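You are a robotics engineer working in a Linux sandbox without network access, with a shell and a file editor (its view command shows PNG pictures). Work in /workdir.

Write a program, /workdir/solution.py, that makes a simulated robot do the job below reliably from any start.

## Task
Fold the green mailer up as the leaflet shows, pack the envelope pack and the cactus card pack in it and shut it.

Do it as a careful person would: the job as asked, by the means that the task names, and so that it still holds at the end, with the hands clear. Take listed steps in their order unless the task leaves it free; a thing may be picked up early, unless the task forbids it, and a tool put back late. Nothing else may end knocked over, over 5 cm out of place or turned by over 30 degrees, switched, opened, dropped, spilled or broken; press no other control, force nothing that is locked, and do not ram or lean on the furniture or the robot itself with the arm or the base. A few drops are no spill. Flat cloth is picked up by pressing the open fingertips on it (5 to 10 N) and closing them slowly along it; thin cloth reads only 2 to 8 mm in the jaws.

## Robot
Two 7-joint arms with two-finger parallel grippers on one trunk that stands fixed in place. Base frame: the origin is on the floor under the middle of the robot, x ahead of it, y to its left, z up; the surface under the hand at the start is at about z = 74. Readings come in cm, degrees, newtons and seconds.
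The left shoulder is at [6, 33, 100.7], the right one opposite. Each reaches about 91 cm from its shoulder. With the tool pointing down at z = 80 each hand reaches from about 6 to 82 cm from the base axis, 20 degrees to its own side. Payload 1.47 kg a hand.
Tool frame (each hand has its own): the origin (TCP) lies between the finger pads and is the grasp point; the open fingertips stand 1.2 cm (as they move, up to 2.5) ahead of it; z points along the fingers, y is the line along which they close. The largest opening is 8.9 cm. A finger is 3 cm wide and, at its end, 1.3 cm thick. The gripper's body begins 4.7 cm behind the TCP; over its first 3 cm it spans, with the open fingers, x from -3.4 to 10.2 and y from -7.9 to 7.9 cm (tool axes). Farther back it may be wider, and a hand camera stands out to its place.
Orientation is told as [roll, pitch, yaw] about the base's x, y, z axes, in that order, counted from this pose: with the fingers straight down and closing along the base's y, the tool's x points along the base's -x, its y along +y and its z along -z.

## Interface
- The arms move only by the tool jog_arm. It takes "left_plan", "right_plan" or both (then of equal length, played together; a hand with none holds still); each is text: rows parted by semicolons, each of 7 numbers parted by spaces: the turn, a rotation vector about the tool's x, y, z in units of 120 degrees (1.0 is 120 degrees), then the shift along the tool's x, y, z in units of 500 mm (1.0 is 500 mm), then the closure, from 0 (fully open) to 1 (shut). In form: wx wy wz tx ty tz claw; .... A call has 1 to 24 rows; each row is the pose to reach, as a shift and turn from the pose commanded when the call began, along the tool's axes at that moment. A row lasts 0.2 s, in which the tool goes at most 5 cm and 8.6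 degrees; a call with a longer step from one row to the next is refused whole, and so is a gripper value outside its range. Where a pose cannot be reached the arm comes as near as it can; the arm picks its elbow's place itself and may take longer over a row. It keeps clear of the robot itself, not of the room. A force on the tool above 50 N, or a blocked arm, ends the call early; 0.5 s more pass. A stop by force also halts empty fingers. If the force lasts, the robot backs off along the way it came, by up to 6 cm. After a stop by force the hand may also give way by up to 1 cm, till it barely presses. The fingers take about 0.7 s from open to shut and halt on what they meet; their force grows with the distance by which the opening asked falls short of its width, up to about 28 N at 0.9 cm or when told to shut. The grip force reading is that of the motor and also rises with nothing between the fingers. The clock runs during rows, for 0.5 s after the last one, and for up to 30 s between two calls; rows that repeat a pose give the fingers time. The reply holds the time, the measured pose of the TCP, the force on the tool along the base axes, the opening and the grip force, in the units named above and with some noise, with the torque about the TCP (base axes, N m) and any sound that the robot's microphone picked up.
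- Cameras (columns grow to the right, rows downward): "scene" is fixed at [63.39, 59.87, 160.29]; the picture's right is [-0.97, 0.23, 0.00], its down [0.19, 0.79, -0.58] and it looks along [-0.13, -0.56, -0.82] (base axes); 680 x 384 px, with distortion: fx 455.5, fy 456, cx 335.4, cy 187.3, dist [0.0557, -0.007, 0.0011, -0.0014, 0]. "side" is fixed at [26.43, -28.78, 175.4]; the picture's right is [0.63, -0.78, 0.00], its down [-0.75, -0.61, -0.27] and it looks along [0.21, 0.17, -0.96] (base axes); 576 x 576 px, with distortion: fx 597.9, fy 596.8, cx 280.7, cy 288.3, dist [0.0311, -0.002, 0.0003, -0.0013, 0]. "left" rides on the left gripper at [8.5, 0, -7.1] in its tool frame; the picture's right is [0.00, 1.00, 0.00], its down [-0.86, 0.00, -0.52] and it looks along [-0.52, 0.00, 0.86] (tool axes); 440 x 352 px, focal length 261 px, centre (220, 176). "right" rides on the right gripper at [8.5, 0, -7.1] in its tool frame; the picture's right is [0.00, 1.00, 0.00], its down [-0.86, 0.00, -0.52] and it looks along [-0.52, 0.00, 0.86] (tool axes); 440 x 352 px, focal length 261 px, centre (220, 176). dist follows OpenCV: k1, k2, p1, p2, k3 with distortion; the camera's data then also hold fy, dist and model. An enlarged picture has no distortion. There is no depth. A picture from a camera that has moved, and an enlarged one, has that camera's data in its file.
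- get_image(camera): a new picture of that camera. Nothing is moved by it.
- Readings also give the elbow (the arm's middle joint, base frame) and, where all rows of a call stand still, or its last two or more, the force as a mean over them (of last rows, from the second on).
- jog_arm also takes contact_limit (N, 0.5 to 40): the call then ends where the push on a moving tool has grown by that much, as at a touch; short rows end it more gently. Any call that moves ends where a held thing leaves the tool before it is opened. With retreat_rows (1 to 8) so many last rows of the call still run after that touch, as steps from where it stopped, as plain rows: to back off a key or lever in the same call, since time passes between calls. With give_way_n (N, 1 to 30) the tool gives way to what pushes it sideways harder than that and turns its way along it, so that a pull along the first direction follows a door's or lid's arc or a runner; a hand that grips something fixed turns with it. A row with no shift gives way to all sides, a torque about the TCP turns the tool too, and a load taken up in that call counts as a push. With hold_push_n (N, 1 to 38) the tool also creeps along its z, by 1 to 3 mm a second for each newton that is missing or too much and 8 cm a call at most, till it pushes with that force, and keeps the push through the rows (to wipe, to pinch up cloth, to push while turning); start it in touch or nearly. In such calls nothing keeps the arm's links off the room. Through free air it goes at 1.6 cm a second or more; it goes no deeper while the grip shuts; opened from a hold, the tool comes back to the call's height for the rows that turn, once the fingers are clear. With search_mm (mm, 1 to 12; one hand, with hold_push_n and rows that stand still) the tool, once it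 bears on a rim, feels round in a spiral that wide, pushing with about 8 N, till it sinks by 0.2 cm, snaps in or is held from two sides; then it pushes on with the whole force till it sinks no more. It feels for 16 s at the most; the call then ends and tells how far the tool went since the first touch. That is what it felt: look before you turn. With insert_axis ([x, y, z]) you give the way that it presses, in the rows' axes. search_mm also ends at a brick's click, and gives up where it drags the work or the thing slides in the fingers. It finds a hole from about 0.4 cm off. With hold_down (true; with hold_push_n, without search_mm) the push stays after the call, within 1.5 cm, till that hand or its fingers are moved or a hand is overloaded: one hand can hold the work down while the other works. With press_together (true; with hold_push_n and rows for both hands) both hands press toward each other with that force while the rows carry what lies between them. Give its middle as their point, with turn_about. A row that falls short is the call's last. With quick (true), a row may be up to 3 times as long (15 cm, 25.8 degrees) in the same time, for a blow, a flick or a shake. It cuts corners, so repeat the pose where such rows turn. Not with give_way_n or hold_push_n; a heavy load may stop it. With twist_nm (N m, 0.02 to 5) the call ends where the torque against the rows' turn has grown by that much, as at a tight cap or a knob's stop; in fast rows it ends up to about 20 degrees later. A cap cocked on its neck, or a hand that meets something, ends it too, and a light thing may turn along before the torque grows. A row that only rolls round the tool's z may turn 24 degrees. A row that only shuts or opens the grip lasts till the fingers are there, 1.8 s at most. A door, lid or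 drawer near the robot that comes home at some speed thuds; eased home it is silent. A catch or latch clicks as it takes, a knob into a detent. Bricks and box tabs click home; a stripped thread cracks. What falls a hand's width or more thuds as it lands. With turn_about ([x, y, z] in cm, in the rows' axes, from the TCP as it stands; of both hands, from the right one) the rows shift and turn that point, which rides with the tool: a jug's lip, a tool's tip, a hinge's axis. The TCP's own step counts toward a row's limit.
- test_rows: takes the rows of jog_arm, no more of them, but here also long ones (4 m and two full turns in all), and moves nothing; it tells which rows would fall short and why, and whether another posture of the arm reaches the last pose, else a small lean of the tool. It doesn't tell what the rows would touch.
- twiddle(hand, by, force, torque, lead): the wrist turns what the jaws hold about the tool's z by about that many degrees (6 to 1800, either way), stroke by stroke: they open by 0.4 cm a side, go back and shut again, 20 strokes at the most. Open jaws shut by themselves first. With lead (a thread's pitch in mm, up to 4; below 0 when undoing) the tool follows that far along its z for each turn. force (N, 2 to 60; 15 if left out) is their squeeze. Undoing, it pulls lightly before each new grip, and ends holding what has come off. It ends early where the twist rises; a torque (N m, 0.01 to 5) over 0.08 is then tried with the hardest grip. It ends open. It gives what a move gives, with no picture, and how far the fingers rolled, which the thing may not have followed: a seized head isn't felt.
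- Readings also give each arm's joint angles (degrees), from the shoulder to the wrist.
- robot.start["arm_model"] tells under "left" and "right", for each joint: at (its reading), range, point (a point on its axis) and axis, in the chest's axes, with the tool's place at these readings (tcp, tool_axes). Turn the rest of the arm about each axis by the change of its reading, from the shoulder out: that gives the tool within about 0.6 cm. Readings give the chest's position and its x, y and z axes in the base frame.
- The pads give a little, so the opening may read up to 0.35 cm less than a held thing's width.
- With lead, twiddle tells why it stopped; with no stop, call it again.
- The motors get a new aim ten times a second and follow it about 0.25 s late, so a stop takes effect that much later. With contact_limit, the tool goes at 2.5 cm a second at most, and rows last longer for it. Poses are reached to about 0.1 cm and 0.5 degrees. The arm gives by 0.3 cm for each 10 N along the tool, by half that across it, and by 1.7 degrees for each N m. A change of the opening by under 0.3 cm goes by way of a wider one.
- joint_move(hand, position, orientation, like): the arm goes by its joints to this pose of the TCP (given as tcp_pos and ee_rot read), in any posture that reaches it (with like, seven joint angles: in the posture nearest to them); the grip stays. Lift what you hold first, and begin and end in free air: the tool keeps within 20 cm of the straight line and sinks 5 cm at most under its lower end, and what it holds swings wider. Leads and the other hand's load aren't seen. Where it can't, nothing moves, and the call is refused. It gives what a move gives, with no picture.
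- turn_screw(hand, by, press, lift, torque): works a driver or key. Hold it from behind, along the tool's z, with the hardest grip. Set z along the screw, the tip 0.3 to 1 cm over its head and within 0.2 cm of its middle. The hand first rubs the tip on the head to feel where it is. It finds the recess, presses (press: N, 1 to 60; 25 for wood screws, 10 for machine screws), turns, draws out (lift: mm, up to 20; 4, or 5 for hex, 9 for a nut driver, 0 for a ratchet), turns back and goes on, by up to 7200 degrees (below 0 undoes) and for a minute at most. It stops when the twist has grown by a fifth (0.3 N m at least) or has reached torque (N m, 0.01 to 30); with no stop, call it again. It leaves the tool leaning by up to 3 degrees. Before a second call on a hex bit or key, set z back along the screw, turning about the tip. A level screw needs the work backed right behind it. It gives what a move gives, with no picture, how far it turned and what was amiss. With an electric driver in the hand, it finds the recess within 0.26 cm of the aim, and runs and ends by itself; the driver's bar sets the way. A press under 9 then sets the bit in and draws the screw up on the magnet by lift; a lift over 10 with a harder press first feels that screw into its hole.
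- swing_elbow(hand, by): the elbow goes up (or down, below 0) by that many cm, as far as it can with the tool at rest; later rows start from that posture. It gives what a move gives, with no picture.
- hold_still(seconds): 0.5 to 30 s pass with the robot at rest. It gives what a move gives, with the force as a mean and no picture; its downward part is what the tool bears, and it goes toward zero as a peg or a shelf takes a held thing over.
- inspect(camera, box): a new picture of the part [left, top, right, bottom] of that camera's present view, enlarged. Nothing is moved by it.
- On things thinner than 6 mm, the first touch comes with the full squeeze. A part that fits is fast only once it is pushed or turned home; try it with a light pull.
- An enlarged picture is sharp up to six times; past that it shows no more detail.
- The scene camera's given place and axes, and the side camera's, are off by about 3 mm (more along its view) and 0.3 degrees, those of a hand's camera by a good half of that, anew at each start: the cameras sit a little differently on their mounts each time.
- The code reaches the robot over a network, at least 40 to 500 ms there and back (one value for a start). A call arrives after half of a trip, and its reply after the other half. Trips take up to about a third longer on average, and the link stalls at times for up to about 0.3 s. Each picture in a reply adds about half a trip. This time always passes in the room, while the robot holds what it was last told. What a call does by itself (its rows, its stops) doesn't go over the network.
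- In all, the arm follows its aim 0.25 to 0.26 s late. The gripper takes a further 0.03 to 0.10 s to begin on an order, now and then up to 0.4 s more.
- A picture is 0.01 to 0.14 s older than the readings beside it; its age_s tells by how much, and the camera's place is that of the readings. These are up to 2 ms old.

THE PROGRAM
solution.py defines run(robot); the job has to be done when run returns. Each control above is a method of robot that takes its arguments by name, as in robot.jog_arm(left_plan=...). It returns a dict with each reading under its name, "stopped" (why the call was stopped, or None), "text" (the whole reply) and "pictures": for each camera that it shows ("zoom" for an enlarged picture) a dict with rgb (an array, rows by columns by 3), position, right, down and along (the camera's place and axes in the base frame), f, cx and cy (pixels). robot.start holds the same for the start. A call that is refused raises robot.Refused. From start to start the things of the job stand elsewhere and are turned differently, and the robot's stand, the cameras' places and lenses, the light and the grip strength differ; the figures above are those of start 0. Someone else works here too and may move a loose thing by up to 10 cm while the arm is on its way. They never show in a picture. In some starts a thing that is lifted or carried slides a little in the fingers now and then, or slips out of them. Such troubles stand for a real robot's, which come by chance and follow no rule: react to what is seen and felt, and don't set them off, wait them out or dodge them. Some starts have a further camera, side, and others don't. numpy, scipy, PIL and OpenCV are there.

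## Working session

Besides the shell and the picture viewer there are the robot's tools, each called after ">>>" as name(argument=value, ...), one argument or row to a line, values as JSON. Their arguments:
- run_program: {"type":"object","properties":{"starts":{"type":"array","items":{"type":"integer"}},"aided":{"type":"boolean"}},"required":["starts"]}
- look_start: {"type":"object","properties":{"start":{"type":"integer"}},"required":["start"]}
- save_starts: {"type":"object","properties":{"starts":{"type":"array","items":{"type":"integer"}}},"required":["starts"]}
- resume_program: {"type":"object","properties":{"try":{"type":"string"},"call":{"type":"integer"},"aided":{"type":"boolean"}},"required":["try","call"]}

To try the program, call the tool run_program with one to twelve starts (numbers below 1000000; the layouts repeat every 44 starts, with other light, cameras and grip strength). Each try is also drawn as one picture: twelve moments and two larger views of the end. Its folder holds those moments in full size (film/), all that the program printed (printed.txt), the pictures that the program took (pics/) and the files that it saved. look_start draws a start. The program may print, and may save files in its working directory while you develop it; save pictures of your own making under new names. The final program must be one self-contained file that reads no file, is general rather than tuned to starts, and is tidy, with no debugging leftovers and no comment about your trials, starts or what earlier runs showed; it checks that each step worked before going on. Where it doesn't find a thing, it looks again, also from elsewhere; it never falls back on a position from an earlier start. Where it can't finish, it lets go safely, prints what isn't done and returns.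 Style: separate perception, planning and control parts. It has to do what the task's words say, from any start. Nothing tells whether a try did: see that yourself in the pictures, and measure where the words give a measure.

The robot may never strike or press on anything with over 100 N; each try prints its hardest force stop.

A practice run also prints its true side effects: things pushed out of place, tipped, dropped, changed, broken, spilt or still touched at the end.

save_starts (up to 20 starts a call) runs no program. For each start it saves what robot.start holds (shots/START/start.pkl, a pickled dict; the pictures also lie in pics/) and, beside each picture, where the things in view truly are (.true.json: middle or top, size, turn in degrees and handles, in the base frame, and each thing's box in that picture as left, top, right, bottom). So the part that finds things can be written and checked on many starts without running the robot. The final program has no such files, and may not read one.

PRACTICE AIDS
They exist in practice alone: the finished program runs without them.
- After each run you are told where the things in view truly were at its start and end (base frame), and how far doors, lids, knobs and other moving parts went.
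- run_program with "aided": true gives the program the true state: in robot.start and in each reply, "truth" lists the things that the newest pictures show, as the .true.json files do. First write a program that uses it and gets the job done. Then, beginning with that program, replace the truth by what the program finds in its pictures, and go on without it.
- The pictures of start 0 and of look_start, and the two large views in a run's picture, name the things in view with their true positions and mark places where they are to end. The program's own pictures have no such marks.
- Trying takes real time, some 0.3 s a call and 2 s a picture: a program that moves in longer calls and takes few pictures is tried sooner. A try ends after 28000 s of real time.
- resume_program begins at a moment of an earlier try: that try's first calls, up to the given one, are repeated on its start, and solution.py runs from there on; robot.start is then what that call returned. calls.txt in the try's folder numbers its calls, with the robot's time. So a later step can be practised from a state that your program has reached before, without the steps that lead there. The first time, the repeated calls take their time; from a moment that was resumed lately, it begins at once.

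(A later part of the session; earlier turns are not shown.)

```bash
cd /workdir; cat dev/f_plan.py
```

```text
# ---------------------------------------------------------------- planning

SHOULDERS = {"left": np.array([6.0, 33.0, 100.7]), "right": np.array([6.0, -33.0, 100.7])}
WRIST_BEHIND, WRIST_REACH, ROBOT_FRONT = 24.5, 66.0, 17.5
CAMERA_PLACE, CAMERA_TILT = np.array([8.5, 0.0, -7.1]), 31.3
FINGER = np.array([(x, y * half, -back) for x in (-1.5, 1.5) for y in (-1, 1)
                   for half, back in ((0.65, 0.0), (1.25, 0.9), (1.25, 2.5))])
WORLD = Frame(0, 0, 0)
BALANCE = np.array([0.0, 5.9, 0.0])
OFF_THE_LID, PUSH_SLANT = 12.0, 44.0


def other(hand):
    return HANDS[1 - HANDS.index(hand)]


def mirrored(side, bearing):
    """Bearings are given for the mailer's right side."""
    return bearing if side == "right" else 180 - bearing


def lean_and_bearing(axes):
    """Splits an orientation into its lean (a rotation vector) and the camera's bearing."""
    normal = np.cross(-Z, axes[:, 2])
    size = np.linalg.norm(normal)
    lean = normal * math.atan2(size, -axes[2, 2]) / max(size, 1e-9)
    return lean, bearing_of(Rotation.from_rotvec(-lean).apply(axes[:, 0]))


def wrist_place(hand, pose):
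    return pose.back(WRIST_BEHIND).pos - SHOULDERS[hand]


def reach(hand, pose):
    return np.linalg.norm(wrist_place(hand, pose))


def wrist_twist(hand, pose):
    """About what the last joint has to turn for this pose; it can't pass 175 degrees."""
    return wrap(lean_and_bearing(pose.axes)[1] - bearing_of(wrist_place(hand, pose)))


def lookout(x, y, height):
    """The pose from which a hand's camera looks straight down on that spot."""
    axes = WORLD.pose((0, 0, 0), 0, CAMERA_TILT, 180).axes
    return Pose(WORLD.world((x, y, height)) - axes @ CAMERA_PLACE, axes, FULL_OPENING)


def rest(hand, opening):
    return WORLD.pose((34, -SIGN[hand] * 38, 30), -SIGN[hand] * 60, opening=opening)


# Where things go on the table

def into_stand(stand, points):
    """How deep the deepest of the points reaches into the stand's foot, with some air around that."""
    local = np.abs(stand.local(points))
    return np.maximum(np.minimum(STAND_U + 1 - local[..., 0], STAND_V + 1 - local[..., 1]), 0).max(axis=-1)


def rim(angles):
    """Points along the edges of the panels, as far as they are near the table."""
    points = np.vstack([np.linspace(face, np.roll(face, 1, axis=0), 3, endpoint=False).reshape(-1, 3)
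                        for face in outlines(angles).values()])
    return points[(points[:, 2] < 4) & (np.linalg.norm(points[:, :2], axis=1) > 10)]


def wall_reach(box):
    """The longer of the reaches that the two arms need to raise the back wall."""
    return max(reach("left", under_the_tuck(box)[1]), reach("right", blank_hold(box, -4.2)))


def wall_station(table, stand):
    """For the front and back walls: the tuck flap overhangs the left edge, so a finger gets under it."""
    places = [Frame(max(table.front + x, ROBOT_FRONT + 22), table.left - 22.8 * cos(yaw) - 2 * sin(yaw), yaw)
              for x in (10, 8.5) for yaw in range(0, 21, 5)]
    return min(places, key=lambda place: into_stand(stand, place.world(rim({}))) + place.yaw / 20
               + max(0, wall_reach(place) - WRIST_REACH))


def at_station(box, station):
    """Whether the tuck flap lies within 2 cm of its place over the edge, and the rest of the blank about right."""
    flap = (2, TUCK_V, 0)
    return (abs(box.world(flap)[1] - station.world(flap)[1]) < 2 and abs(box.origin[0] - station.origin[0]) < 2.5
            and abs(wrap(box.yaw - station.yaw)) < 8 and wall_reach(box) < max(70, wall_reach(station) + 1.5))


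def box_station(table, stand):
    """For the rest: the front faces the robot, either hand has one side, and a hand fits in before the leaflet."""
    y = max(3, table.left - 49)
    foot = stand.world(np.linspace((-STAND_U, -STAND_V, 0), (STAND_U, -STAND_V, 0), 22))
    return Frame(max(table.front + 9, 42, foot[abs(foot[:, 1] - y) < 22, 0].min(initial=63) - 13), y, -90)


def parking_spot(table, station, pack, neighbour):
    """A place for a pack to the right of the side flap's reach, with room for the fingers; None if it lies well."""
    edge, far = station.origin[1] - 29.5, min(table.front + 23, 65)
    if pack.origin[1] < edge + 1.5 and pack.origin[0] < far + 1:
        return None
    wanted = Frame(table.front + (6 if pack.origin[0] < neighbour.origin[0] else 19), edge, 0)
    spots = [Frame(x, y, 90) for x in np.arange(table.front + 6, far)
             for y in np.arange(edge, table.left - TABLE_WIDTH + 5, -1)]
    return min(spots or [wanted], key=lambda spot: spot.distance(wanted) + 5 * max(0, 12.5 - spot.distance(neighbour)))


def route(start, goal, angles, table, stand):
    """Frames along which the mailer slides to the goal, clear of the stand and the robot, and well on the table."""
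    share = np.linspace(0, 1, 21)[:, None]
    straight = (*start.origin[:2], start.yaw) + share * (*(goal.origin - start.origin)[:2], wrap(goal.yaw - start.yaw))
    points = np.vstack([(0, 0, 0), BALANCE, rim(angles)])

    def bent(bends):
        return straight + np.sin(np.pi * share) * (*bends[:2], 0) + np.sin(2 * np.pi * share) * (*bends[2:], 0)

    def score(bends):
        places = bent(bends)
        swept = np.array([Frame(*place).world(points) for place in places])
        trouble = (into_stand(stand, swept) + np.maximum(ROBOT_FRONT - swept[..., 0].min(axis=1), 0)
                   + 2 * np.maximum(7 - table.margin(swept[:, :2]).min(axis=1), 0))
        return -np.square(trouble).mean() - 0.02 * np.square(bends).sum() ** 0.5

    return [Frame(*place) for place in bent(climb(score, np.zeros(4), np.full(4, 3.0)))]


def next_slide(box, station, table, stand):
    """The frames of one slide to the station. The blank may lag in turning, so beside the stand it turns first."""
    frames = [frame for frame in route(box, station, {}, table, stand)
              if abs(wrap(frame.yaw - box.yaw)) < 62 and frame.distance(box) < 20]
    points = rim({})

    def partly(way, turn):
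        return [box.shifted(way * (frame.origin - box.origin), turn * wrap(frame.yaw - box.yaw)) for frame in frames]

    def bump(places):
        return max(into_stand(stand, place.world(points)) for place in places)

    for way in (1.0, 0.6, 0.3):
        if bump(partly(way, 0.3)) < max(1.0, bump(frames) + 0.3):
            break
    return partly(way, 1.0)


def stroke(frames, table, stand):
    """The way of the left hand's open fingertips that slide the flat blank through these frames.

    The card slips a little under them, so they go and turn further than it should. It turns
    with them only while it slides, so where the way is too short for the turn they stir as well.
    """
    start = frames[0]
    steps = np.array([(*(frame.origin - start.origin)[:2], wrap(frame.yaw - start.yaw)) for frame in frames])
    laps = max(0, math.ceil((abs(steps[-1, 2]) / 2 - start.distance(frames[-1]) - 2) / 12))
    share = np.linspace(0, 1, 9 + 8 * laps)
    steps = np.array([np.interp(share, np.linspace(0, 1, len(steps)), column) for column in steps.T]).T

    def poses(spot, camera):
        first = start.pose(spot, camera, opening=FULL_OPENING)
        return [Pose(first.pos + 1.15 * (start.shifted((x, y, 0), turn).world(spot) - start.world(spot))
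                     + 2 * (direction(360 * laps * s) - X), rot(Z, 1.15 * turn) @ first.axes, FULL_OPENING)
                for s, (x, y, turn) in zip(share, steps)]

    def trouble(path):
        return max(max(0, 6.5 - table.margin(pose.pos)) + max(0, abs(wrist_twist("left", pose)) - 135) / 5
                   + max(0, reach("left", pose) - WRIST_REACH + 2)
                   + max(0, 8 - np.max(np.abs(stand.local(pose.pos)[:2]) - (STAND_U, STAND_V))) for pose in path)

    spots = {17.5: 0.0 if abs(steps[-1, 2]) > 25 else 1.5, 9.0: 0.1, -8.5: 1.5}
    options = [(poses((0, v, CARD), camera), dislike) for v, dislike in spots.items() for camera in (BACK, FRONT)]
    return min(options, key=lambda option: trouble(option[0]) + option[1])[0]


# Getting the blank out from under the leaflet's board

def blank_points():
    """Points all over the flat blank, and how much room a fingertip has there to lean on it.

    It doesn't hold on the creases, nor on the base and the front wall, which give way under it.
    """
    points = []
    for name, (_, _, _, outline) in PANELS.items():
        face = np.array(outline, np.float32)
        for u in np.arange(face[:, 0].min(), face[:, 0].max() + 0.1, 0.4):
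            for v in np.arange(face[:, 1].min(), face[:, 1].max() + 0.1, 0.4):
                room = cv2.pointPolygonTest(face, (float(u), float(v)), True)
                if room > -0.1:
                    points.append((u, v, 0, -3 if name in ("base", "front") else room))
    return np.array(points)[:, :3], np.array(points)[:, 3]


BLANK_POINTS, BLANK_ROOM = blank_points()
Pinch = collections.namedtuple("Pinch", "middle way depth hold")


def find_pinch(box, stand, table, apart):
    """How the blank gets out from between the stand's foot and its board, or None if it isn't in there.

    Gives the middle of the clamped stretch in the stand's frame, the way and
    the distance that the card has to go, and a spot in line where it can be held
    with the arms that far apart.
    """
    points = box.world(BLANK_POINTS)
    local = stand.local(points)
    under = local[(abs(local[:, 1] + STAND_V) < 0.3) & (abs(local[:, 0]) < STAND_U + 0.4)]
    if not len(under):
        return None
    middle = np.array([(under[:, 0].min() + under[:, 0].max()) / 2, -STAND_V, 0])
    cramped = 20 * np.maximum(2.0 - BLANK_ROOM, 0) + 20 * np.maximum(2.0 - table.margin(points), 0)
    options = []
    for slant in range(-10, 19, 4):
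        way = direction(FRONT - slant)
        travel = (local[:, 1] + STAND_V) / -way[1]
        depth = max(0, travel[abs(local[:, 0] + travel * way[0]) < STAND_U + 0.4].max())
        along = (local - middle) @ way
        cost = (3 * abs((local - middle) @ np.cross(Z, way)) + 0.3 * along + abs(slant - 5) / 8
                + 10 * np.maximum(hold_distance(stand, middle, stand.axes @ way, apart) - along, 0) + cramped)
        options.append((depth + cost.min(), Pinch(middle, stand.axes @ way, depth, points[cost.argmin()])))
    return min(options, key=lambda option: option[0])[1]


def hold_distance(stand, spot, way, apart):
    """How far along that way the left hand has to be, if the right arm is to reach that spot of the board."""
    bearings = bearing_of(SHOULDERS["right"] - stand.world(spot)), stand.yaw + FRONT + PUSH_SLANT - 4
    return max(21.0, apart / max(0.4, min(sin(bearing - bearing_of(way)) for bearing in bearings)))


def push_room(stand, home, pinch):
    """How far the stand can be pushed off the blank before it passes its place."""
    return min((stand.world(pinch.middle) - home.world(pinch.middle)) @ pinch.way,
               (stand.origin - home.origin) @ pinch.way + 1)


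def run_up(box, stand, home, table, pinch, apart):
    """The shift by which to draw the blank, with the stand on it, to get room for that push."""
    way, room = home.axes @ direction(FRONT - 12), push_room(stand, home, pinch)
    for length in np.arange(np.clip(1.5 * pinch.depth + 4, 6, 12) - room, 0, -0.5):
        goal, drawn = box.shifted(length * way), stand.shifted(length * way)
        hold = drawn.world(pinch.middle) + hold_distance(drawn, pinch.middle, way, apart) * way
        if (min(table.margin(hold), table.margin(pinch.hold + length * way) + 1) > 3
                and table.margin(goal.world(BALANCE)) > 6 and goal.world(rim({}))[:, 0].min() > ROBOT_FRONT):
            return length * way
    return np.zeros(3)


def drift(stand, home):
    """How far the stand is to the left of where pushes on its board's face can bring it home from."""
    aside, ahead, _ = stand.local(home.origin)
    return aside - 0.2 * max(ahead, 0)


def way_home(stand, home):
    """Where along its board a push takes the free stand home, and how that spot then moves."""
    aside, ahead, _ = stand.local(home.origin)
    slant = np.clip(aside / ahead, -0.35, 0.35)
    turn = math.radians(wrap(home.yaw - stand.yaw))
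    along = np.clip((STAND_U ** 2 + STAND_V ** 2) * turn / ahead - STAND_V * slant, -17, 17)
    ahead = max(1.0, min(ahead + along * turn, 2 * ahead))
    return along, stand.axes @ (slant * ahead, ahead, 0)


def board_push(stand, along):
    """The right hand's shut fingers low on the board. The hand lies back to its shoulder, clear of the left arm."""
    return stand.pose((along, 2 * BOARD_SLOPE - STAND_V - 0.5, 2), BACK + PUSH_SLANT, 55, FRONT + PUSH_SLANT)


def pinch_push(stand, home, pinch):
    """On the clamped stretch, and off its middle to the side that turns the stand straight."""
    along = pinch.middle[0] - min(1.5, 0.35 * (pinch.middle[0] + STAND_U)) - np.clip(0.2 * wrap(stand.yaw - home.yaw), -3, 3)
    return board_push(stand, max(along, 0.1 - STAND_U))


def edge_push(stand):
    """The left hand's shut fingers with their flank on the board's left edge."""
    return stand.pose((-STAND_U - 1.1, 4 * BOARD_SLOPE - STAND_V + 1.5, 3.2), BACK - 10, 58, FRONT - 10)


# The front and back walls

def wall_push(box, side, along, out, up, lean):
    """A shut finger that comes from that side, with its leading edge `out` from the middle."""
    return box.pose(out * direction(side) + along * direction(side + 90) + up * Z, side, lean, side, at=(-1.5, 0))


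def wall_arc(box, side, along, angles, radius=4.7):
    """The finger's way on the outside of the front or back wall as that turns through the angles."""
    return [wall_push(box, side, along, WALL_V + radius * cos(a) + CARD / 2 * sin(a),
                      CARD / 2 + radius * sin(a) - CARD / 2 * cos(a),
                      np.interp(a, (30, 70, 115, 141, 160), (25, 42, 24, 24, 20))) for a in angles]


def blank_hold(box, v):
    """The right hand's fingertips on the blank. The hand leans away from the rising lid."""
    return box.pose((2, v, CARD), FRONT, 32, FRONT, 6.0, at=(1.5, 0))


def under_the_tuck(box):
    """Down beside the table's edge, under the overhanging tuck flap and up with it."""
    return [wall_push(box, BACK, -2, *spot) for spot in (
        (32, 4, 55), (32, -2.3, 55), (26.2, -2.3, 55), (26, 1.5, 58), (24, 9, 68), (20.5, 10.2, 72))]


def lid_arc(box, hinge, angles):
    """The finger's way under the lid as all of the blank beyond the front or the back wall's hinge turns up."""
    knots, radii, leans = (((21, 45, 70, 88), (28.2, 28, 27.8, 27.5), (72, 72, 58, 52)) if hinge < 0 else
                           ((32, 60, 100), (16, 16.25, 16.6), (64, 64, 50)))
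    return [wall_push(box, BACK, -2, hinge + np.interp(a, knots, radii) * cos(a), np.interp(a, knots, radii) * sin(a),
                      np.interp(a, knots, leans)) for a in angles]


def wall_grip(box, side, out=4.3):
    """The open jaws across the front wall, that far to the side of its middle."""
    outward = mirrored(side, RIGHT)
    return box.pose((SIGN[side] * out, -WALL_V, 3.0), outward, 26, outward, 1.5).opened(4)


def carry_grip(box):
    return box.pose((2, -WALL_V, 3.0), RIGHT, opening=1.5).opened(4)


# The ears and the side flaps

def against(box, angles, panel, spot, camera, lean, towards, gap=0.0):
    """A shut finger whose flank lies on the outer face of a panel, at that spot of the flat blank."""
    turn, shift = folded(angles)[panel]
    outward = -turn[:, 2]
    axes = box.axes.T @ box.pose((0, 0, 0), camera, lean, towards).axes
    standoff = -(FINGER @ axes.T @ outward).min() + CARD / 2 + gap
    return box.pose(turn[:, :2] @ spot + shift + standoff * outward, camera, lean, towards)


def ear_push(box, angles, side, end, angle, gap=0.0):
    name = f"{side} {end} ear"
    if end == "front":
        spot, camera, lean, towards = (EAR_U + 3.4, -8.8), -30.0, 10.0, 10.0
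    else:
        spot = (EAR_U + np.interp(angle, (0, 90), (4.2, 3.2)), 8.7)
        camera = towards = np.interp(angle, (0, 60, 150), (0, -25, -58))
        lean = np.interp(angle, (0, 60, 150), (44, 42, 30))
    return against(box, {**angles, name: angle}, name, (SIGN[side] * spot[0], spot[1]),
                   mirrored(side, camera), lean, mirrored(side, towards), gap)


def ear_grip(box, wall, ear):
    """The open jaws across the left back ear, with the back wall and the ear at those angles."""
    turn, shift = folded({"back": 90, "left back ear": ear})["left back ear"]
    outward = 180 + ear
    upright = box.pose(turn[:, :2] @ (-EAR_U - 4.3, WALL_V + 2.6) + shift, outward + 180, 30, outward, 1.0)
    return upright.turned(box.world((0, WALL_V, 0)), box.axes[:, 0], wall - 90).opened(4)


def rocked(box, pose, side, angle, foot):
    """A pose carried along as the box is rocked onto that side."""
    return pose.turned(box.world((SIGN[side] * foot, 0, 0)), box.axes[:, 1], SIGN[side] * angle)


def flap_pose(box, side, out, up, lean, opening, finger="outer"):
    """The jaws at a side flap; the place is that of the tip of the "inner" or the "outer" finger.

    The hand leans forward to keep its camera off the lid; more so on the right, where the box may swing toward it.
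    """
    sign = SIGN[side]
    axes = rot(box.axes[:, 1], sign * lean) @ box.pose((0, 0, 0), BACK, 24 if side == "right" else 17, FRONT).axes
    edge = sign * (opening / 2 if finger == "outer" else -opening / 2 - 0.65)
    return Pose(box.world((sign * out, -1.9, up)) - axes @ (0, edge, tip_ahead(opening)), axes, opening)


def at_flap(box, side, along, above, rock, wall, finger, opening=4.2):
    """A flap pose counted from the flap's foot, with the box rocked away and the outer wall raised."""
    angle = rock + wall
    return flap_pose(box, side, SIDE_U * (2 * cos(rock) - 1) + along * cos(angle) - above * sin(angle),
                     2 * SIDE_U * sin(rock) + along * sin(angle) + above * cos(angle), 58, opening, finger)


def roll_way(box, side):
    """The jaws' way with a raised flap between them: up to the ears, and around them into the box."""
    return ([at_flap(box, side, along, -0.1, 0, wall, "outer", opening)
             for along, wall, opening in ((5, 52, 4.2), (4.7, 65, 4.2), (4.3, 78, 4.4), (3.9, 88, 4.6))]
            + [flap_pose(box, side, 9.3, *stage) for stage in ((4.2, 30, 4.0), (3.6, 10, 3.6), (2.6, 0, 2.4))])


def roll_pinch(box, side, up, opening):
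    """The jaws over a rolled side wall, with their tips at that height."""
    return flap_pose(box, side, 9.15, up, 0, max(opening, 0.6)).opened(opening)


# The packs and the lid

def pack_grip(frame, pack, lean, lift=0.0):
    """The jaws across a pack's width, with the camera on the side to which the frame's x axis points."""
    return frame.pose((0, 0, 0.65 + lift), 0, lean, 0, pack.size[1])


def easiest_grip(frame, pack, leans, box):
    """The way round (as a frame) and the lean in which the right hand takes a pack best, its camera off the lid."""
    def strain(option):
        grip = pack_grip(option[0], pack, option[1]).back(5)
        u, v, _ = box.local(option[0].world(10 * X))
        return (max(0, abs(wrist_twist("right", grip) - 15) - 115) / 4 + max(0, reach("right", grip) - WRIST_REACH + 2)
                + abs(wrap(option[0].yaw - 110)) / 200 + 5 * max(0, 10.5 - math.hypot(max(0, abs(u) - SIDE_U), v - WALL_V)))

    return min(((frame.shifted(0, turn), lean) for lean in leans for turn in (0, 180)), key=strain)


def pack_place(box):
    """In the middle of the mailer, clear of the lid's wings and the tuck flap."""
    return Frame(*box.world((0, 0.3, 0))[:2], box.yaw + FRONT)


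def pack_doorstep(box):
    return pack_place(box).shifted(box.axes @ (17, -3, 0))


def way_to_doorstep(box, frame):
    """The frames over which a pack gets next to the mailer. It turns only where the camera swings clear of the lid."""
    doorstep, out = pack_doorstep(box), box.local(frame.origin)[0]
    turn = wrist_twist("right", doorstep.pose(Z, 0)) - wrist_twist("right", frame.pose(Z, 0))
    if turn < 30:
        return [doorstep] if out > 19 else []
    clear = frame.shifted(max(0, 28 - out) * box.axes[:, 0])
    turned = Frame(*clear.origin[:2], doorstep.yaw - 60)
    return [stop for stop, needed in ((clear, out < 27), (turned, turn > 65), (doorstep, True)) if needed]


def lies_well(box, frame, pack):
    corners = box.local(frame.world([(x * pack.size[0] / 2, y * pack.size[1] / 2, 0) for x in (-1, 1) for y in (-1, 1)]))
    return abs(corners[:, 0]).max() < 6 and corners[:, 1].min() > 0.6 - WALL_V


def lid_slope(angles):
    return angles["back"] + angles["lid"]


def at_slope(angles, slope, **others):
    return {**angles, "lid": slope - angles["back"], **others}


def lid_pose(box, angles, side, out, up, inward, opening):
    """The jaws from that side across the lid, counted from the middle of its hinge: outward, up and off its inner face."""
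    wall, turn, outward = angles["back"], rot(X, lid_slope(angles) - 90), mirrored(side, RIGHT)
    hinge = np.array((0, WALL_V + WALL_H * cos(wall), CARD / 2 + WALL_H * sin(wall)))
    axes = box.axes @ turn @ box.axes.T @ box.pose((0, 0, 0), outward, 65, outward).axes
    return Pose(box.world(hinge + turn @ (SIGN[side] * out, -inward, up)) - axes[:, 2] * tip_ahead(opening), axes, opening)


def wing_way(box, angles, side):
    """From behind the wing and round with it, till the jaws clamp it flat on the lid."""
    stages = ((18, -2.5, 4.4), (11.8, -2.5, 4.4), (11.8, -0.7, 4.4), (11.4, 1.2, 4.4), (10.6, 2.3, 4.4), (9, 3.2, 4.4),
              (7.2, 3.2, 4.4), (5.9, 2.3, 3.4), (5.6, 1.3, 2.2))
    return [lid_pose(box, angles, side, out, 7.3, front - opening / 2, opening)
            for out, front, opening in stages] + [lid_pose(box, angles, side, 5.6, 7.3, -0.15, 0.6).opened(0)]


def wing_clamp(box, angles, side, slope):
    return lid_pose(box, at_slope(angles, slope), side, 5.6, 7.3, 0.15, 0.6).opened(0)


def wing_release(box, angles, side, slope, inward):
    """The jaws open, and slide off the lid's side."""
    return [lid_pose(box, at_slope(angles, slope), side, out, up, inward, 2) for out, up in ((5.6, 7.3), (16, 10.4))]


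def tuck_crease(box, angles, angle, gap=0.0):
    """A finger on the tuck flap of the upright lid. It is near the left hand, or the mailer would turn in that."""
    return against(box, {**angles, "tuck": angle}, "tuck", (-2, TUCK_V + 4.2), RIGHT, 30, -12, gap)


def tuck_push(box, angles, slope, angle, down, gap=0.0):
    """A finger on the tuck flap of the sinking lid, that far from its hinge."""
    return against(box, at_slope(angles, slope, tuck=angle), "tuck", (-1.5, TUCK_V + down), -45, 45, -45, gap)


def lid_push(box, angles, slope, gap=0.0):
    return against(box, at_slope(angles, slope), "lid", (0, LID_V + 9.3), -45, 25, -45, gap)
```

```bash
cd /workdir; cat dev/f_ctl.py; sed -n 1,250p dev/f_job.py
```

```text
# ---------------------------------------------------------------- control

ROW_TIME, ROWS_PER_CALL, TOP_SPEED = 0.2, 24, 24.5


class Failed(Exception):
    """A step didn't work."""


class OutOfReach(Failed):
    """An arm fell short of a pose."""


def blend(a, b, share):
    turn = Rotation.from_matrix(a.axes.T @ b.axes).as_rotvec()
    return Pose(a.pos + share * (b.pos - a.pos), a.axes @ Rotation.from_rotvec(share * turn).as_matrix(),
                a.opening + share * (b.opening - a.opening))


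class Arms:
    """Plays lists of poses on the two arms and keeps track of what they were last told."""

    def __init__(self, robot):
        self.robot, self.reading = robot, robot.start
        self.aim = {hand: self.measured(hand) for hand in HANDS}
        self.fixes = dict.fromkeys(HANDS, 0)
        self.heard = ""

    def measured(self, hand):
        axes = Rotation.from_euler("xyz", self.reading[hand + "_ee_rot"], degrees=True).as_matrix() @ TOOL_DOWN
        return Pose(self.reading[hand + "_tcp_pos"], axes, min(FULL_OPENING, self.reading[hand + "_grip_width"]))

    def force(self, hand):
        return np.array(self.reading.get(hand + "_mean force", self.reading[hand + "_ft_force"]), float)

    def wait(self, seconds):
        self.reading = self.robot.hold_still(seconds=seconds)

    def move(self, paths, speed=20.0, spin=40.0, carrying=False, **options):
        """Takes each hand through its poses (cm/s, degrees/s). Returns why it stopped early, or None."""
        rows = self._rows(paths, speed * ROW_TIME, spin * ROW_TIME)
        self.heard = ""
        while rows:
            count = 1
            while count < min(len(rows), ROWS_PER_CALL) and self._in_range(rows[count]):
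                count += 1
            stop = self._call(rows[:count], options)
            if stop and "left the tool" in stop and not carrying:
                # Fingertips that only pressed on the card count as holding it.
                done = re.search(r"row (\d+)", stop)
                left = rows[min(count, int(done.group(1))) - 1 if done else count - 1:]
                rows = self._rows({hand: [row[hand] for row in left] for hand in paths},
                                  speed * ROW_TIME, spin * ROW_TIME)
            elif stop:
                return stop
            else:
                rows = rows[count:]
        return None

    def both(self, paths, **options):
        """Moves the hands where nothing should stop them."""
        stop = self.move(paths, **options)
        if stop:
            raise (OutOfReach if stop == "out of reach" else Failed)(f"the {' or '.join(paths)} arm was stopped: {stop}")

    def go(self, hand, *poses, **options):
        self.both({hand: poses}, **options)

    def grip(self, hand, opening):
        """Opens or shuts the jaws where they are, and tells their width then."""
        self.go(hand, self.aim[hand].opened(opening))
        return self.measured(hand).opening

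    def let_go(self, hand, opening=4.0, distance=7.0):
        self.grip(hand, opening)
        self.go(hand, self.aim[hand].back(distance))

    def touch(self, hand, goal, limit=3.0, speed=1.2):
        """Creeps toward the goal; tells whether something was met on the way."""
        return bool(self.move({hand: [goal]}, speed=speed, contact_limit=limit))

    def press(self, hand, newtons, depth=1.8):
        """Lowers the fingertips on what is under them and leans on it. Returns the pose of first touch."""
        if not self.touch(hand, self.aim[hand].moved(-Z * depth)):
            raise Failed(f"the {hand} hand found nothing to press on")
        touched = self.measured(hand)
        self.lean(hand, newtons)
        return touched

    def lean(self, hand, newtons):
        for _ in range(6):
            missing = newtons - self.force(hand)[2]
            if abs(missing) < min(2.5, 0.25 * newtons):
                break
            self.go(hand, *[self.aim[hand].moved(-Z * 0.026 * missing)] * 3, speed=1.2)

    def travel(self, hand, goal, height, carrying=False):
        """A short way: up to that height, over to the goal and down to it."""
        self._rise(hand, height, carrying)
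        self.go(hand, *self._swing(hand, goal.moved(Z * max(0.0, height - goal.pos[2]))), goal,
                speed=TOP_SPEED, spin=42.5, carrying=carrying)

    def fly(self, hand, goal, height=106.0):
        """A long way, high over all things. It ends with the elbow up, whatever the posture was before."""
        self._rise(hand, height)
        for level in (height, height - 5, height - 10):
            above = goal.moved(Z * max(0.0, level - goal.pos[2])).opened(self.aim[hand].opening)
            sign = SIGN[hand]
            posture = [sign * bearing_of(wrist_place(hand, above)), 10, 0, 120, 0, 55, -sign * wrist_twist(hand, above)]
            angles = Rotation.from_matrix(above.axes @ TOOL_DOWN).as_euler("xyz", degrees=True)
            try:
                self.reading = self.robot.joint_move(hand=hand, position=above.pos.tolist(),
                                                     orientation=angles.tolist(), like=posture)
            except self.robot.Refused:
                continue
            if self.reading["stopped"]:
                self._lose_aims()
                raise Failed(f"the {hand} arm was stopped: {self.reading['stopped']}")
            self.aim[hand] = above
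            return self.go(hand, goal, speed=TOP_SPEED)
        return self.travel(hand, goal, height - 10)

    def park(self, hand):
        goal = rest(hand, self.aim[hand].opening)
        if np.linalg.norm(goal.pos - self.aim[hand].pos) > 3:
            self.fly(hand, goal)

    def _rise(self, hand, height, carrying=False):
        start = self.aim[hand]
        if start.pos[2] < height - 0.5:
            stop = self.move({hand: [start.moved(Z * (height - start.pos[2]))]},
                             speed=10 if carrying else TOP_SPEED, carrying=carrying)
            if stop and stop != "out of reach":
                raise Failed(f"the {hand} arm was stopped: {stop}")

    def _swing(self, hand, goal):
        """Poses on the straight way to the goal, turned the way round that the wrist allows."""
        start = self.aim[hand]
        (lean0, bearing), (lean1, _) = lean_and_bearing(start.axes), lean_and_bearing(goal.axes)
        joint, twist = -SIGN[hand] * self.reading[hand + "_joint angles"][6], wrist_twist(hand, start)
        if np.linalg.norm(lean0) < 0.7:
            twist = joint + wrap(twist - joint)
        turn = (wrist_twist(hand, goal) - twist
                + wrap(bearing_of(wrist_place(hand, goal)) - bearing_of(wrist_place(hand, start))))
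        count = max(1, math.ceil(max(np.linalg.norm(goal.pos - start.pos) / 4.8,
                                     math.hypot(turn, math.degrees(np.linalg.norm(lean1 - lean0))) / 7.8)))
        return [Pose(start.pos + s * (goal.pos - start.pos),
                     Rotation.from_rotvec(lean0 + s * (lean1 - lean0)).as_matrix()
                     @ rot(Z, bearing + s * turn + 180) @ TOOL_DOWN,
                     start.opening + s * (goal.opening - start.opening)) for s in np.arange(1, count + 1) / count]

    def _rows(self, paths, step, turn):
        rows, last = [], {hand: self.aim[hand] for hand in paths}
        for goals in zip(*paths.values()):
            goal = dict(zip(paths, goals))
            count = max(1, *(math.ceil(max(np.linalg.norm(goal[h].pos - last[h].pos) / step,
                                           turn_between(goal[h].axes, last[h].axes) / turn) - 1e-3) for h in paths))
            rows += [{h: blend(last[h], goal[h], (i + 1) / count) for h in paths} for i in range(count)]
            last = goal
        return rows

    def _in_range(self, row):
        return all(np.linalg.norm(pose.pos - self.aim[hand].pos) < 49
                   and turn_between(pose.axes, self.aim[hand].axes) < 118 for hand, pose in row.items())

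    def _row_text(self, hand, pose):
        start = self.aim[hand]
        turn = Rotation.from_matrix(start.axes.T @ pose.axes).as_rotvec(degrees=True) / 120
        shift = start.axes.T @ (pose.pos - start.pos) / 50
        closure = min(1.0, max(0.0, 1 - pose.opening / FULL_OPENING))
        return " ".join(f"{value:.5f}" for value in (*turn, *shift, closure))

    def _lose_aims(self, hands=HANDS):
        for hand in hands:
            self.aim[hand], self.fixes[hand] = self.measured(hand).opened(self.aim[hand].opening), 0

    def _call(self, rows, options):
        plans = {hand + "_plan": "; ".join(self._row_text(hand, row[hand]) for row in rows) for hand in rows[0]}
        self.reading = self.robot.jog_arm(**plans, **options)
        self.heard += self.reading["text"]
        self.aim.update(rows[-1])
        stop = self.reading["stopped"]
        if stop or "hold_push_n" in options or "give_way_n" in options:
            self._lose_aims(HANDS if stop else rows[-1])
            return stop
        for hand, goal in rows[-1].items():
            now = self.measured(hand).opened(goal.opening)
            if (f"{hand} hand out of reach" in self.reading["text"]
                    and (np.linalg.norm(now.pos - goal.pos) > 1.5 or turn_between(now.axes, goal.axes) > 4)):
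                self._lose_aims([hand])
                stop = "out of reach"
            elif np.linalg.norm(self.force(hand)) < 2 and self.fixes[hand] < 6:
                # After a stop the commanded pose is known only roughly; free moves pin it down again.
                self.fixes[hand] += 1
                self.aim[hand] = blend(goal, now, 1 / self.fixes[hand])
        return stop


# ---------------------------------------------------------------- keeping track of the things

class Scene:
    """What is known about the things on the table, and the looking that keeps it up to date."""

    def __init__(self, robot, arms):
        self.robot, self.arms = robot, arms
        self.wood = dict.fromkeys(HANDS)
        self.table = self.stand = self.stand_home = self.box = None
        self.angles, self.locked, self.packs, self.packed = {}, [], {}, []

    def view(self, hand):
        view = View(self.robot.get_image(camera=hand)["pictures"][hand], self.wood[hand])
        self.wood[hand] = view.wood
        return view

    def look(self, spots, height):
        """Pictures from above those spots, one for each hand named."""
        for hand, (x, y) in spots.items():
            self.arms.fly(hand, lookout(np.clip(x, 38, 58), -SIGN[hand] * max(-SIGN[hand] * y, -8), height), 100)
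        return [self.view(hand) for hand in spots]

    def survey(self):
        for x, y in ((58, 5), (52, 10), (46, 1)):
            views = self.look({"left": (x, y + 20), "right": (x, y - 20)}, 55)
            self.table = find_table(views)
            if self.table:
                guess = Frame(self.table.front + 45, self.table.left - 50, -90)
                self.stand = self.stand_home = find_stand(views, self.table, guess, 6)
                self.box, _, misfit = fit_mailer(views, find_blank(views), {}, {}, 1)
                if self.stand and misfit < MISFIT:
                    return self.note_packs(views[::-1])
        raise Failed("the table, the leaflet and the mailer weren't all found")

    def note_packs(self, views):
        low, high = (self.table.front, self.table.left - TABLE_WIDTH), (self.table.front + TABLE_DEPTH, self.table.left)
        for pack in PACKS:
            self.packs[pack] = next(filter(None, (find_pack(view, pack, low, high) for view in views)), None)

    def is_raised(self, side):
        return self.angles.get(side + " outer", 0) > 30

    def level(self, frame):
        """How high over the table a pack lies at that place."""
        inside = self.locked and (abs(self.box.local(frame.origin)[:2]) < (SIDE_U, WALL_V)).all()
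        return CARD + sum(pack.size[2] for pack in self.packed) if inside else 0.0

    def sight_pack(self, pack, near):
        """Looks for the pack from where the right hand is. The frame found is the way round that `near` is."""
        seen = find_pack(self.view("right"), pack, near.origin - 10, near.origin + 10, self.level(near))
        self.packs[pack] = seen and Frame(*seen.origin[:2], near.yaw + wrap(2 * (seen.yaw - near.yaw)) / 2)
        return self.packs[pack]

    def locate_pack(self, pack):
        for x, y in ((12, -62), (12, -46), (25, -54), (20, -72), (20, -30)):
            if self.packs[pack]:
                break
            self.arms.park("left")
            self.note_packs(self.look({"right": (self.table.front + x, self.table.left + y)}, 48))
        if not self.packs[pack]:
            raise Failed(f"the {pack.name} wasn't found")
        return self.packs[pack]

    def locate(self, unsure=None, hands=HANDS):
        """Looks at the mailer with those hands and updates its frame and the hinges named in `unsure`."""
        for ahead, aside, height in ((-5, 17, 50), (3, 22, 56)):
            x, y, _ = self.box.world(BALANCE * (self.angles.get("back", 0) < 45))
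            views = self.look({hand: (x + ahead, y - SIGN[hand] * aside) for hand in hands}, height)
            for spread in (1.5, 6.0):
                box, angles, misfit = fit_mailer(views, self.box, self.angles, unsure or {}, spread)
                if misfit < MISFIT:
                    self.box, self.angles = box, angles
                    return views
        raise Failed("the mailer doesn't look as it should")

    def locate_blank(self):
        """Updates the flat blank and the stand, which it may have taken along."""
        x, y, _ = (self.box.world(BALANCE) + self.stand.world((-STAND_U, -STAND_V, 0))) / 2
        for height in (55, 60):
            views = self.look({"left": (x - 5, y + 3 * height - 160)}, height)
            box, _, misfit = fit_mailer(views, find_blank(views), {}, {}, 1)
            stand = find_stand(views, self.table, self.stand, 4)
            if stand and misfit < MISFIT:
                self.box, self.stand = box, stand
                return
        raise Failed("the blank and the leaflet weren't both found")


# ---------------------------------------------------------------- the job

class Job:
    """The steps of the leaflet. Each one checks its result and can be begun again."""

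    def __init__(self, robot):
        self.arms = Arms(robot)
        self.scene = Scene(robot, self.arms)
        self.apart = 17.0

    def steps(self):
        """Name, action, and the hinges that are in doubt when the action has failed."""
        ears = [f"{side} {end} ear" for side in HANDS for end in ("back", "front")]
        return (("finding the things", self.scene.survey, None),
                ("making room", self.make_room, None),
                ("laying out the blank", self.lay_out_blank, None),
                ("raising the back wall", self.raise_back_wall, ["back", "lid", "front"]),
                ("raising the front wall", self.raise_front_wall, ["front", "left front ear", "right front ear"]),
                ("turning the mailer to the robot", self.bring_box, []),
                ("folding the ears in", self.fold_ears, ears),
                ("rolling the right wall", self.roll_right_wall, ["right outer", "right top", "right inner"]),
                ("rolling the left wall", self.roll_left_wall, ["left outer", "left top", "left inner"]),
                ("packing", self.pack, []),
                ("shutting the lid", self.shut_lid, ["lid", "tuck", "left wing", "right wing"]))

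    def attempt(self, action, hinges):
        """Tries a step up to six times. Returns None, or why it failed last."""
        for again in range(6):
            try:
                if again and hinges is not None:
                    self.scene.locate({"back": 8, "lid": 6, **dict.fromkeys(hinges, 25)})
                return action()
            except (Failed, self.arms.robot.Refused) as failure:
                reason = failure
                self.hands_off()
        return reason

    def hands_off(self):
        """Sets down what is held, lets go and takes the hands away."""
        arms = self.arms
        with contextlib.suppress(Failed, arms.robot.Refused):
            if arms.aim["right"].opening == 0 and arms.measured("right").opening > 4:
                arms.touch("right", arms.aim["right"].moved(-Z * 15), speed=2.5)
            for hand in HANDS:
                if arms.aim[hand].pos[2] < TABLE_Z + 24:
                    loose = arms.aim[hand].opened(min(FULL_OPENING, arms.measured(hand).opening + 2))
                    arms.move({hand: [loose]})
                    arms.move({hand: [loose.back(8)]}, speed=8)
        for hand in sorted(HANDS, key=lambda h: -arms.aim[h].pos[2]):
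            with contextlib.suppress(Failed, arms.robot.Refused):
                arms.park(hand)

    def approach(self, hand, pose):
        """Brings a hand close to the mailer and makes sure that this still lies where it was seen."""
        self.arms.fly(hand, pose)
        if has_moved(self.scene.view(hand), self.scene.box, self.scene.angles):
            raise Failed("the mailer has moved")

    # Packs

    def make_room(self):
        scene = self.scene
        station = box_station(scene.table, scene.stand_home)
        self.arms.park("left")
        for pack in sorted(PACKS, key=lambda p: scene.locate_pack(p).origin[1]):
            neighbour = scene.locate_pack(PACKS[1 - PACKS.index(pack)])
            spot = parking_spot(scene.table, station, scene.locate_pack(pack), neighbour)
            if spot:
                frame, lean = self.pick(pack, (OFF_THE_LID, -15))
                spot = easiest_grip(spot, pack, [lean], scene.box)[0]
                self.carry(pack, spot, lean, 2.8)
                self.set_down(pack, spot, lean)
        self.arms.park("right")

    def pick(self, pack, leans):
        """Takes a pack with the right hand. Returns where it lay and how the hand leans on it."""
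        arms, scene = self.arms, self.scene
        for _ in range(4):
            frame, lean = easiest_grip(scene.locate_pack(pack), pack, leans, scene.box)
            lift = scene.level(frame)
            opening = pack.size[1] + 2 if lift else FULL_OPENING
            arms.fly("right", pack_grip(frame, pack, lean, lift).opened(opening).back(9))
            seen = scene.sight_pack(pack, frame)
            if seen and seen.distance(frame) < 1.5:
                grip = pack_grip(seen, pack, lean, lift).opened(opening)
                arms.go("right", grip.back(4), speed=15)
                if not arms.touch("right", grip, speed=2.5) and abs(arms.grip("right", 0) - pack.size[1]) < 0.7:
                    return seen, lean
                arms.let_go("right", opening)
                scene.packs[pack] = None
        raise Failed(f"the {pack.name} couldn't be picked up")

    def carry(self, pack, place, lean, lift):
        """Takes the held pack to that height over the place: first up, or last down."""
        self.scene.packs[pack] = None
        goal = pack_grip(place, pack, lean, lift).opened(0)
        self.arms.travel("right", goal, goal.pos[2], carrying=True)
        if abs(self.arms.measured("right").opening - pack.size[1]) > 0.7:
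            raise Failed(f"the {pack.name} slipped out")

    def set_down(self, pack, place, lean):
        """Lowers the held pack till it bears, lets go and sees where it lies. Returns that, or None."""
        arms = self.arms
        goal = pack_grip(place, pack, lean, self.scene.level(place)).opened(0)
        if not arms.touch("right", goal.moved(Z * 1.0), limit=2, speed=2.5):
            arms.touch("right", goal.moved(-Z * 0.4), limit=2)
        if arms.aim["right"].pos[2] > goal.pos[2] + 2:
            return None
        arms.let_go("right", pack.size[1] + 1.6, 9)
        return self.scene.sight_pack(pack, place)

    # The flat blank

    def lay_out_blank(self):
        scene, home = self.scene, self.scene.stand_home
        station = wall_station(scene.table, home)
        self.arms.park("right")
        drawn = False
        for _ in range(90):
            scene.locate_blank()
            box, stand = scene.box, scene.stand
            pinch = find_pinch(box, stand, scene.table, self.apart)
            if drift(stand, home) > 2:
                self.push_aside()
            elif pinch:
                shift, room = run_up(box, stand, home, scene.table, pinch, self.apart), push_room(stand, home, pinch)
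                drawn = not drawn and room < min(pinch.depth + 1.5, 3.5) and np.linalg.norm(shift) > 1.2
                if drawn:
                    self.draw(pinch, shift)
                else:
                    self.push_off(pinch, np.clip(room, 2.5, 4))
            elif stand.local(home.origin)[1] > 1.5 and stand.distance(home) > 2.2:
                self.push_home()
            elif not at_station(box, station):
                self.slide(next_slide(box, station, scene.table, stand), 10)
            else:
                return
        raise Failed("the blank didn't come to lie at the table's edge")

    def slide(self, frames, newtons):
        arms = self.arms
        path = stroke(frames, self.scene.table, self.scene.stand)
        arms.fly("left", path[0].moved(Z * 0.8))
        arms.press("left", newtons)
        sunk = Z * (arms.aim["left"].pos[2] - path[0].pos[2])
        arms.move({"left": [pose.moved(sunk) for pose in path[1:]]}, speed=5, spin=25, hold_push_n=newtons)
        arms.go("left", arms.aim["left"].moved(Z * 3), speed=10)
        self.scene.box = frames[-1]

    def pin(self, pinch):
        self.arms.fly("left", WORLD.pose(WORLD.local(pinch.hold) + Z, 75), 96)
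        self.arms.press("left", 26)

    def unpin(self):
        self.arms.move({"left": [self.arms.measured("left").opened(0).moved(Z * 3)]}, speed=6)

    def draw(self, pinch, shift):
        """Draws the blank toward the robot, and the stand with it."""
        arms, flex = self.arms, 1.8 * shift / np.linalg.norm(shift)
        self.pin(pinch)
```

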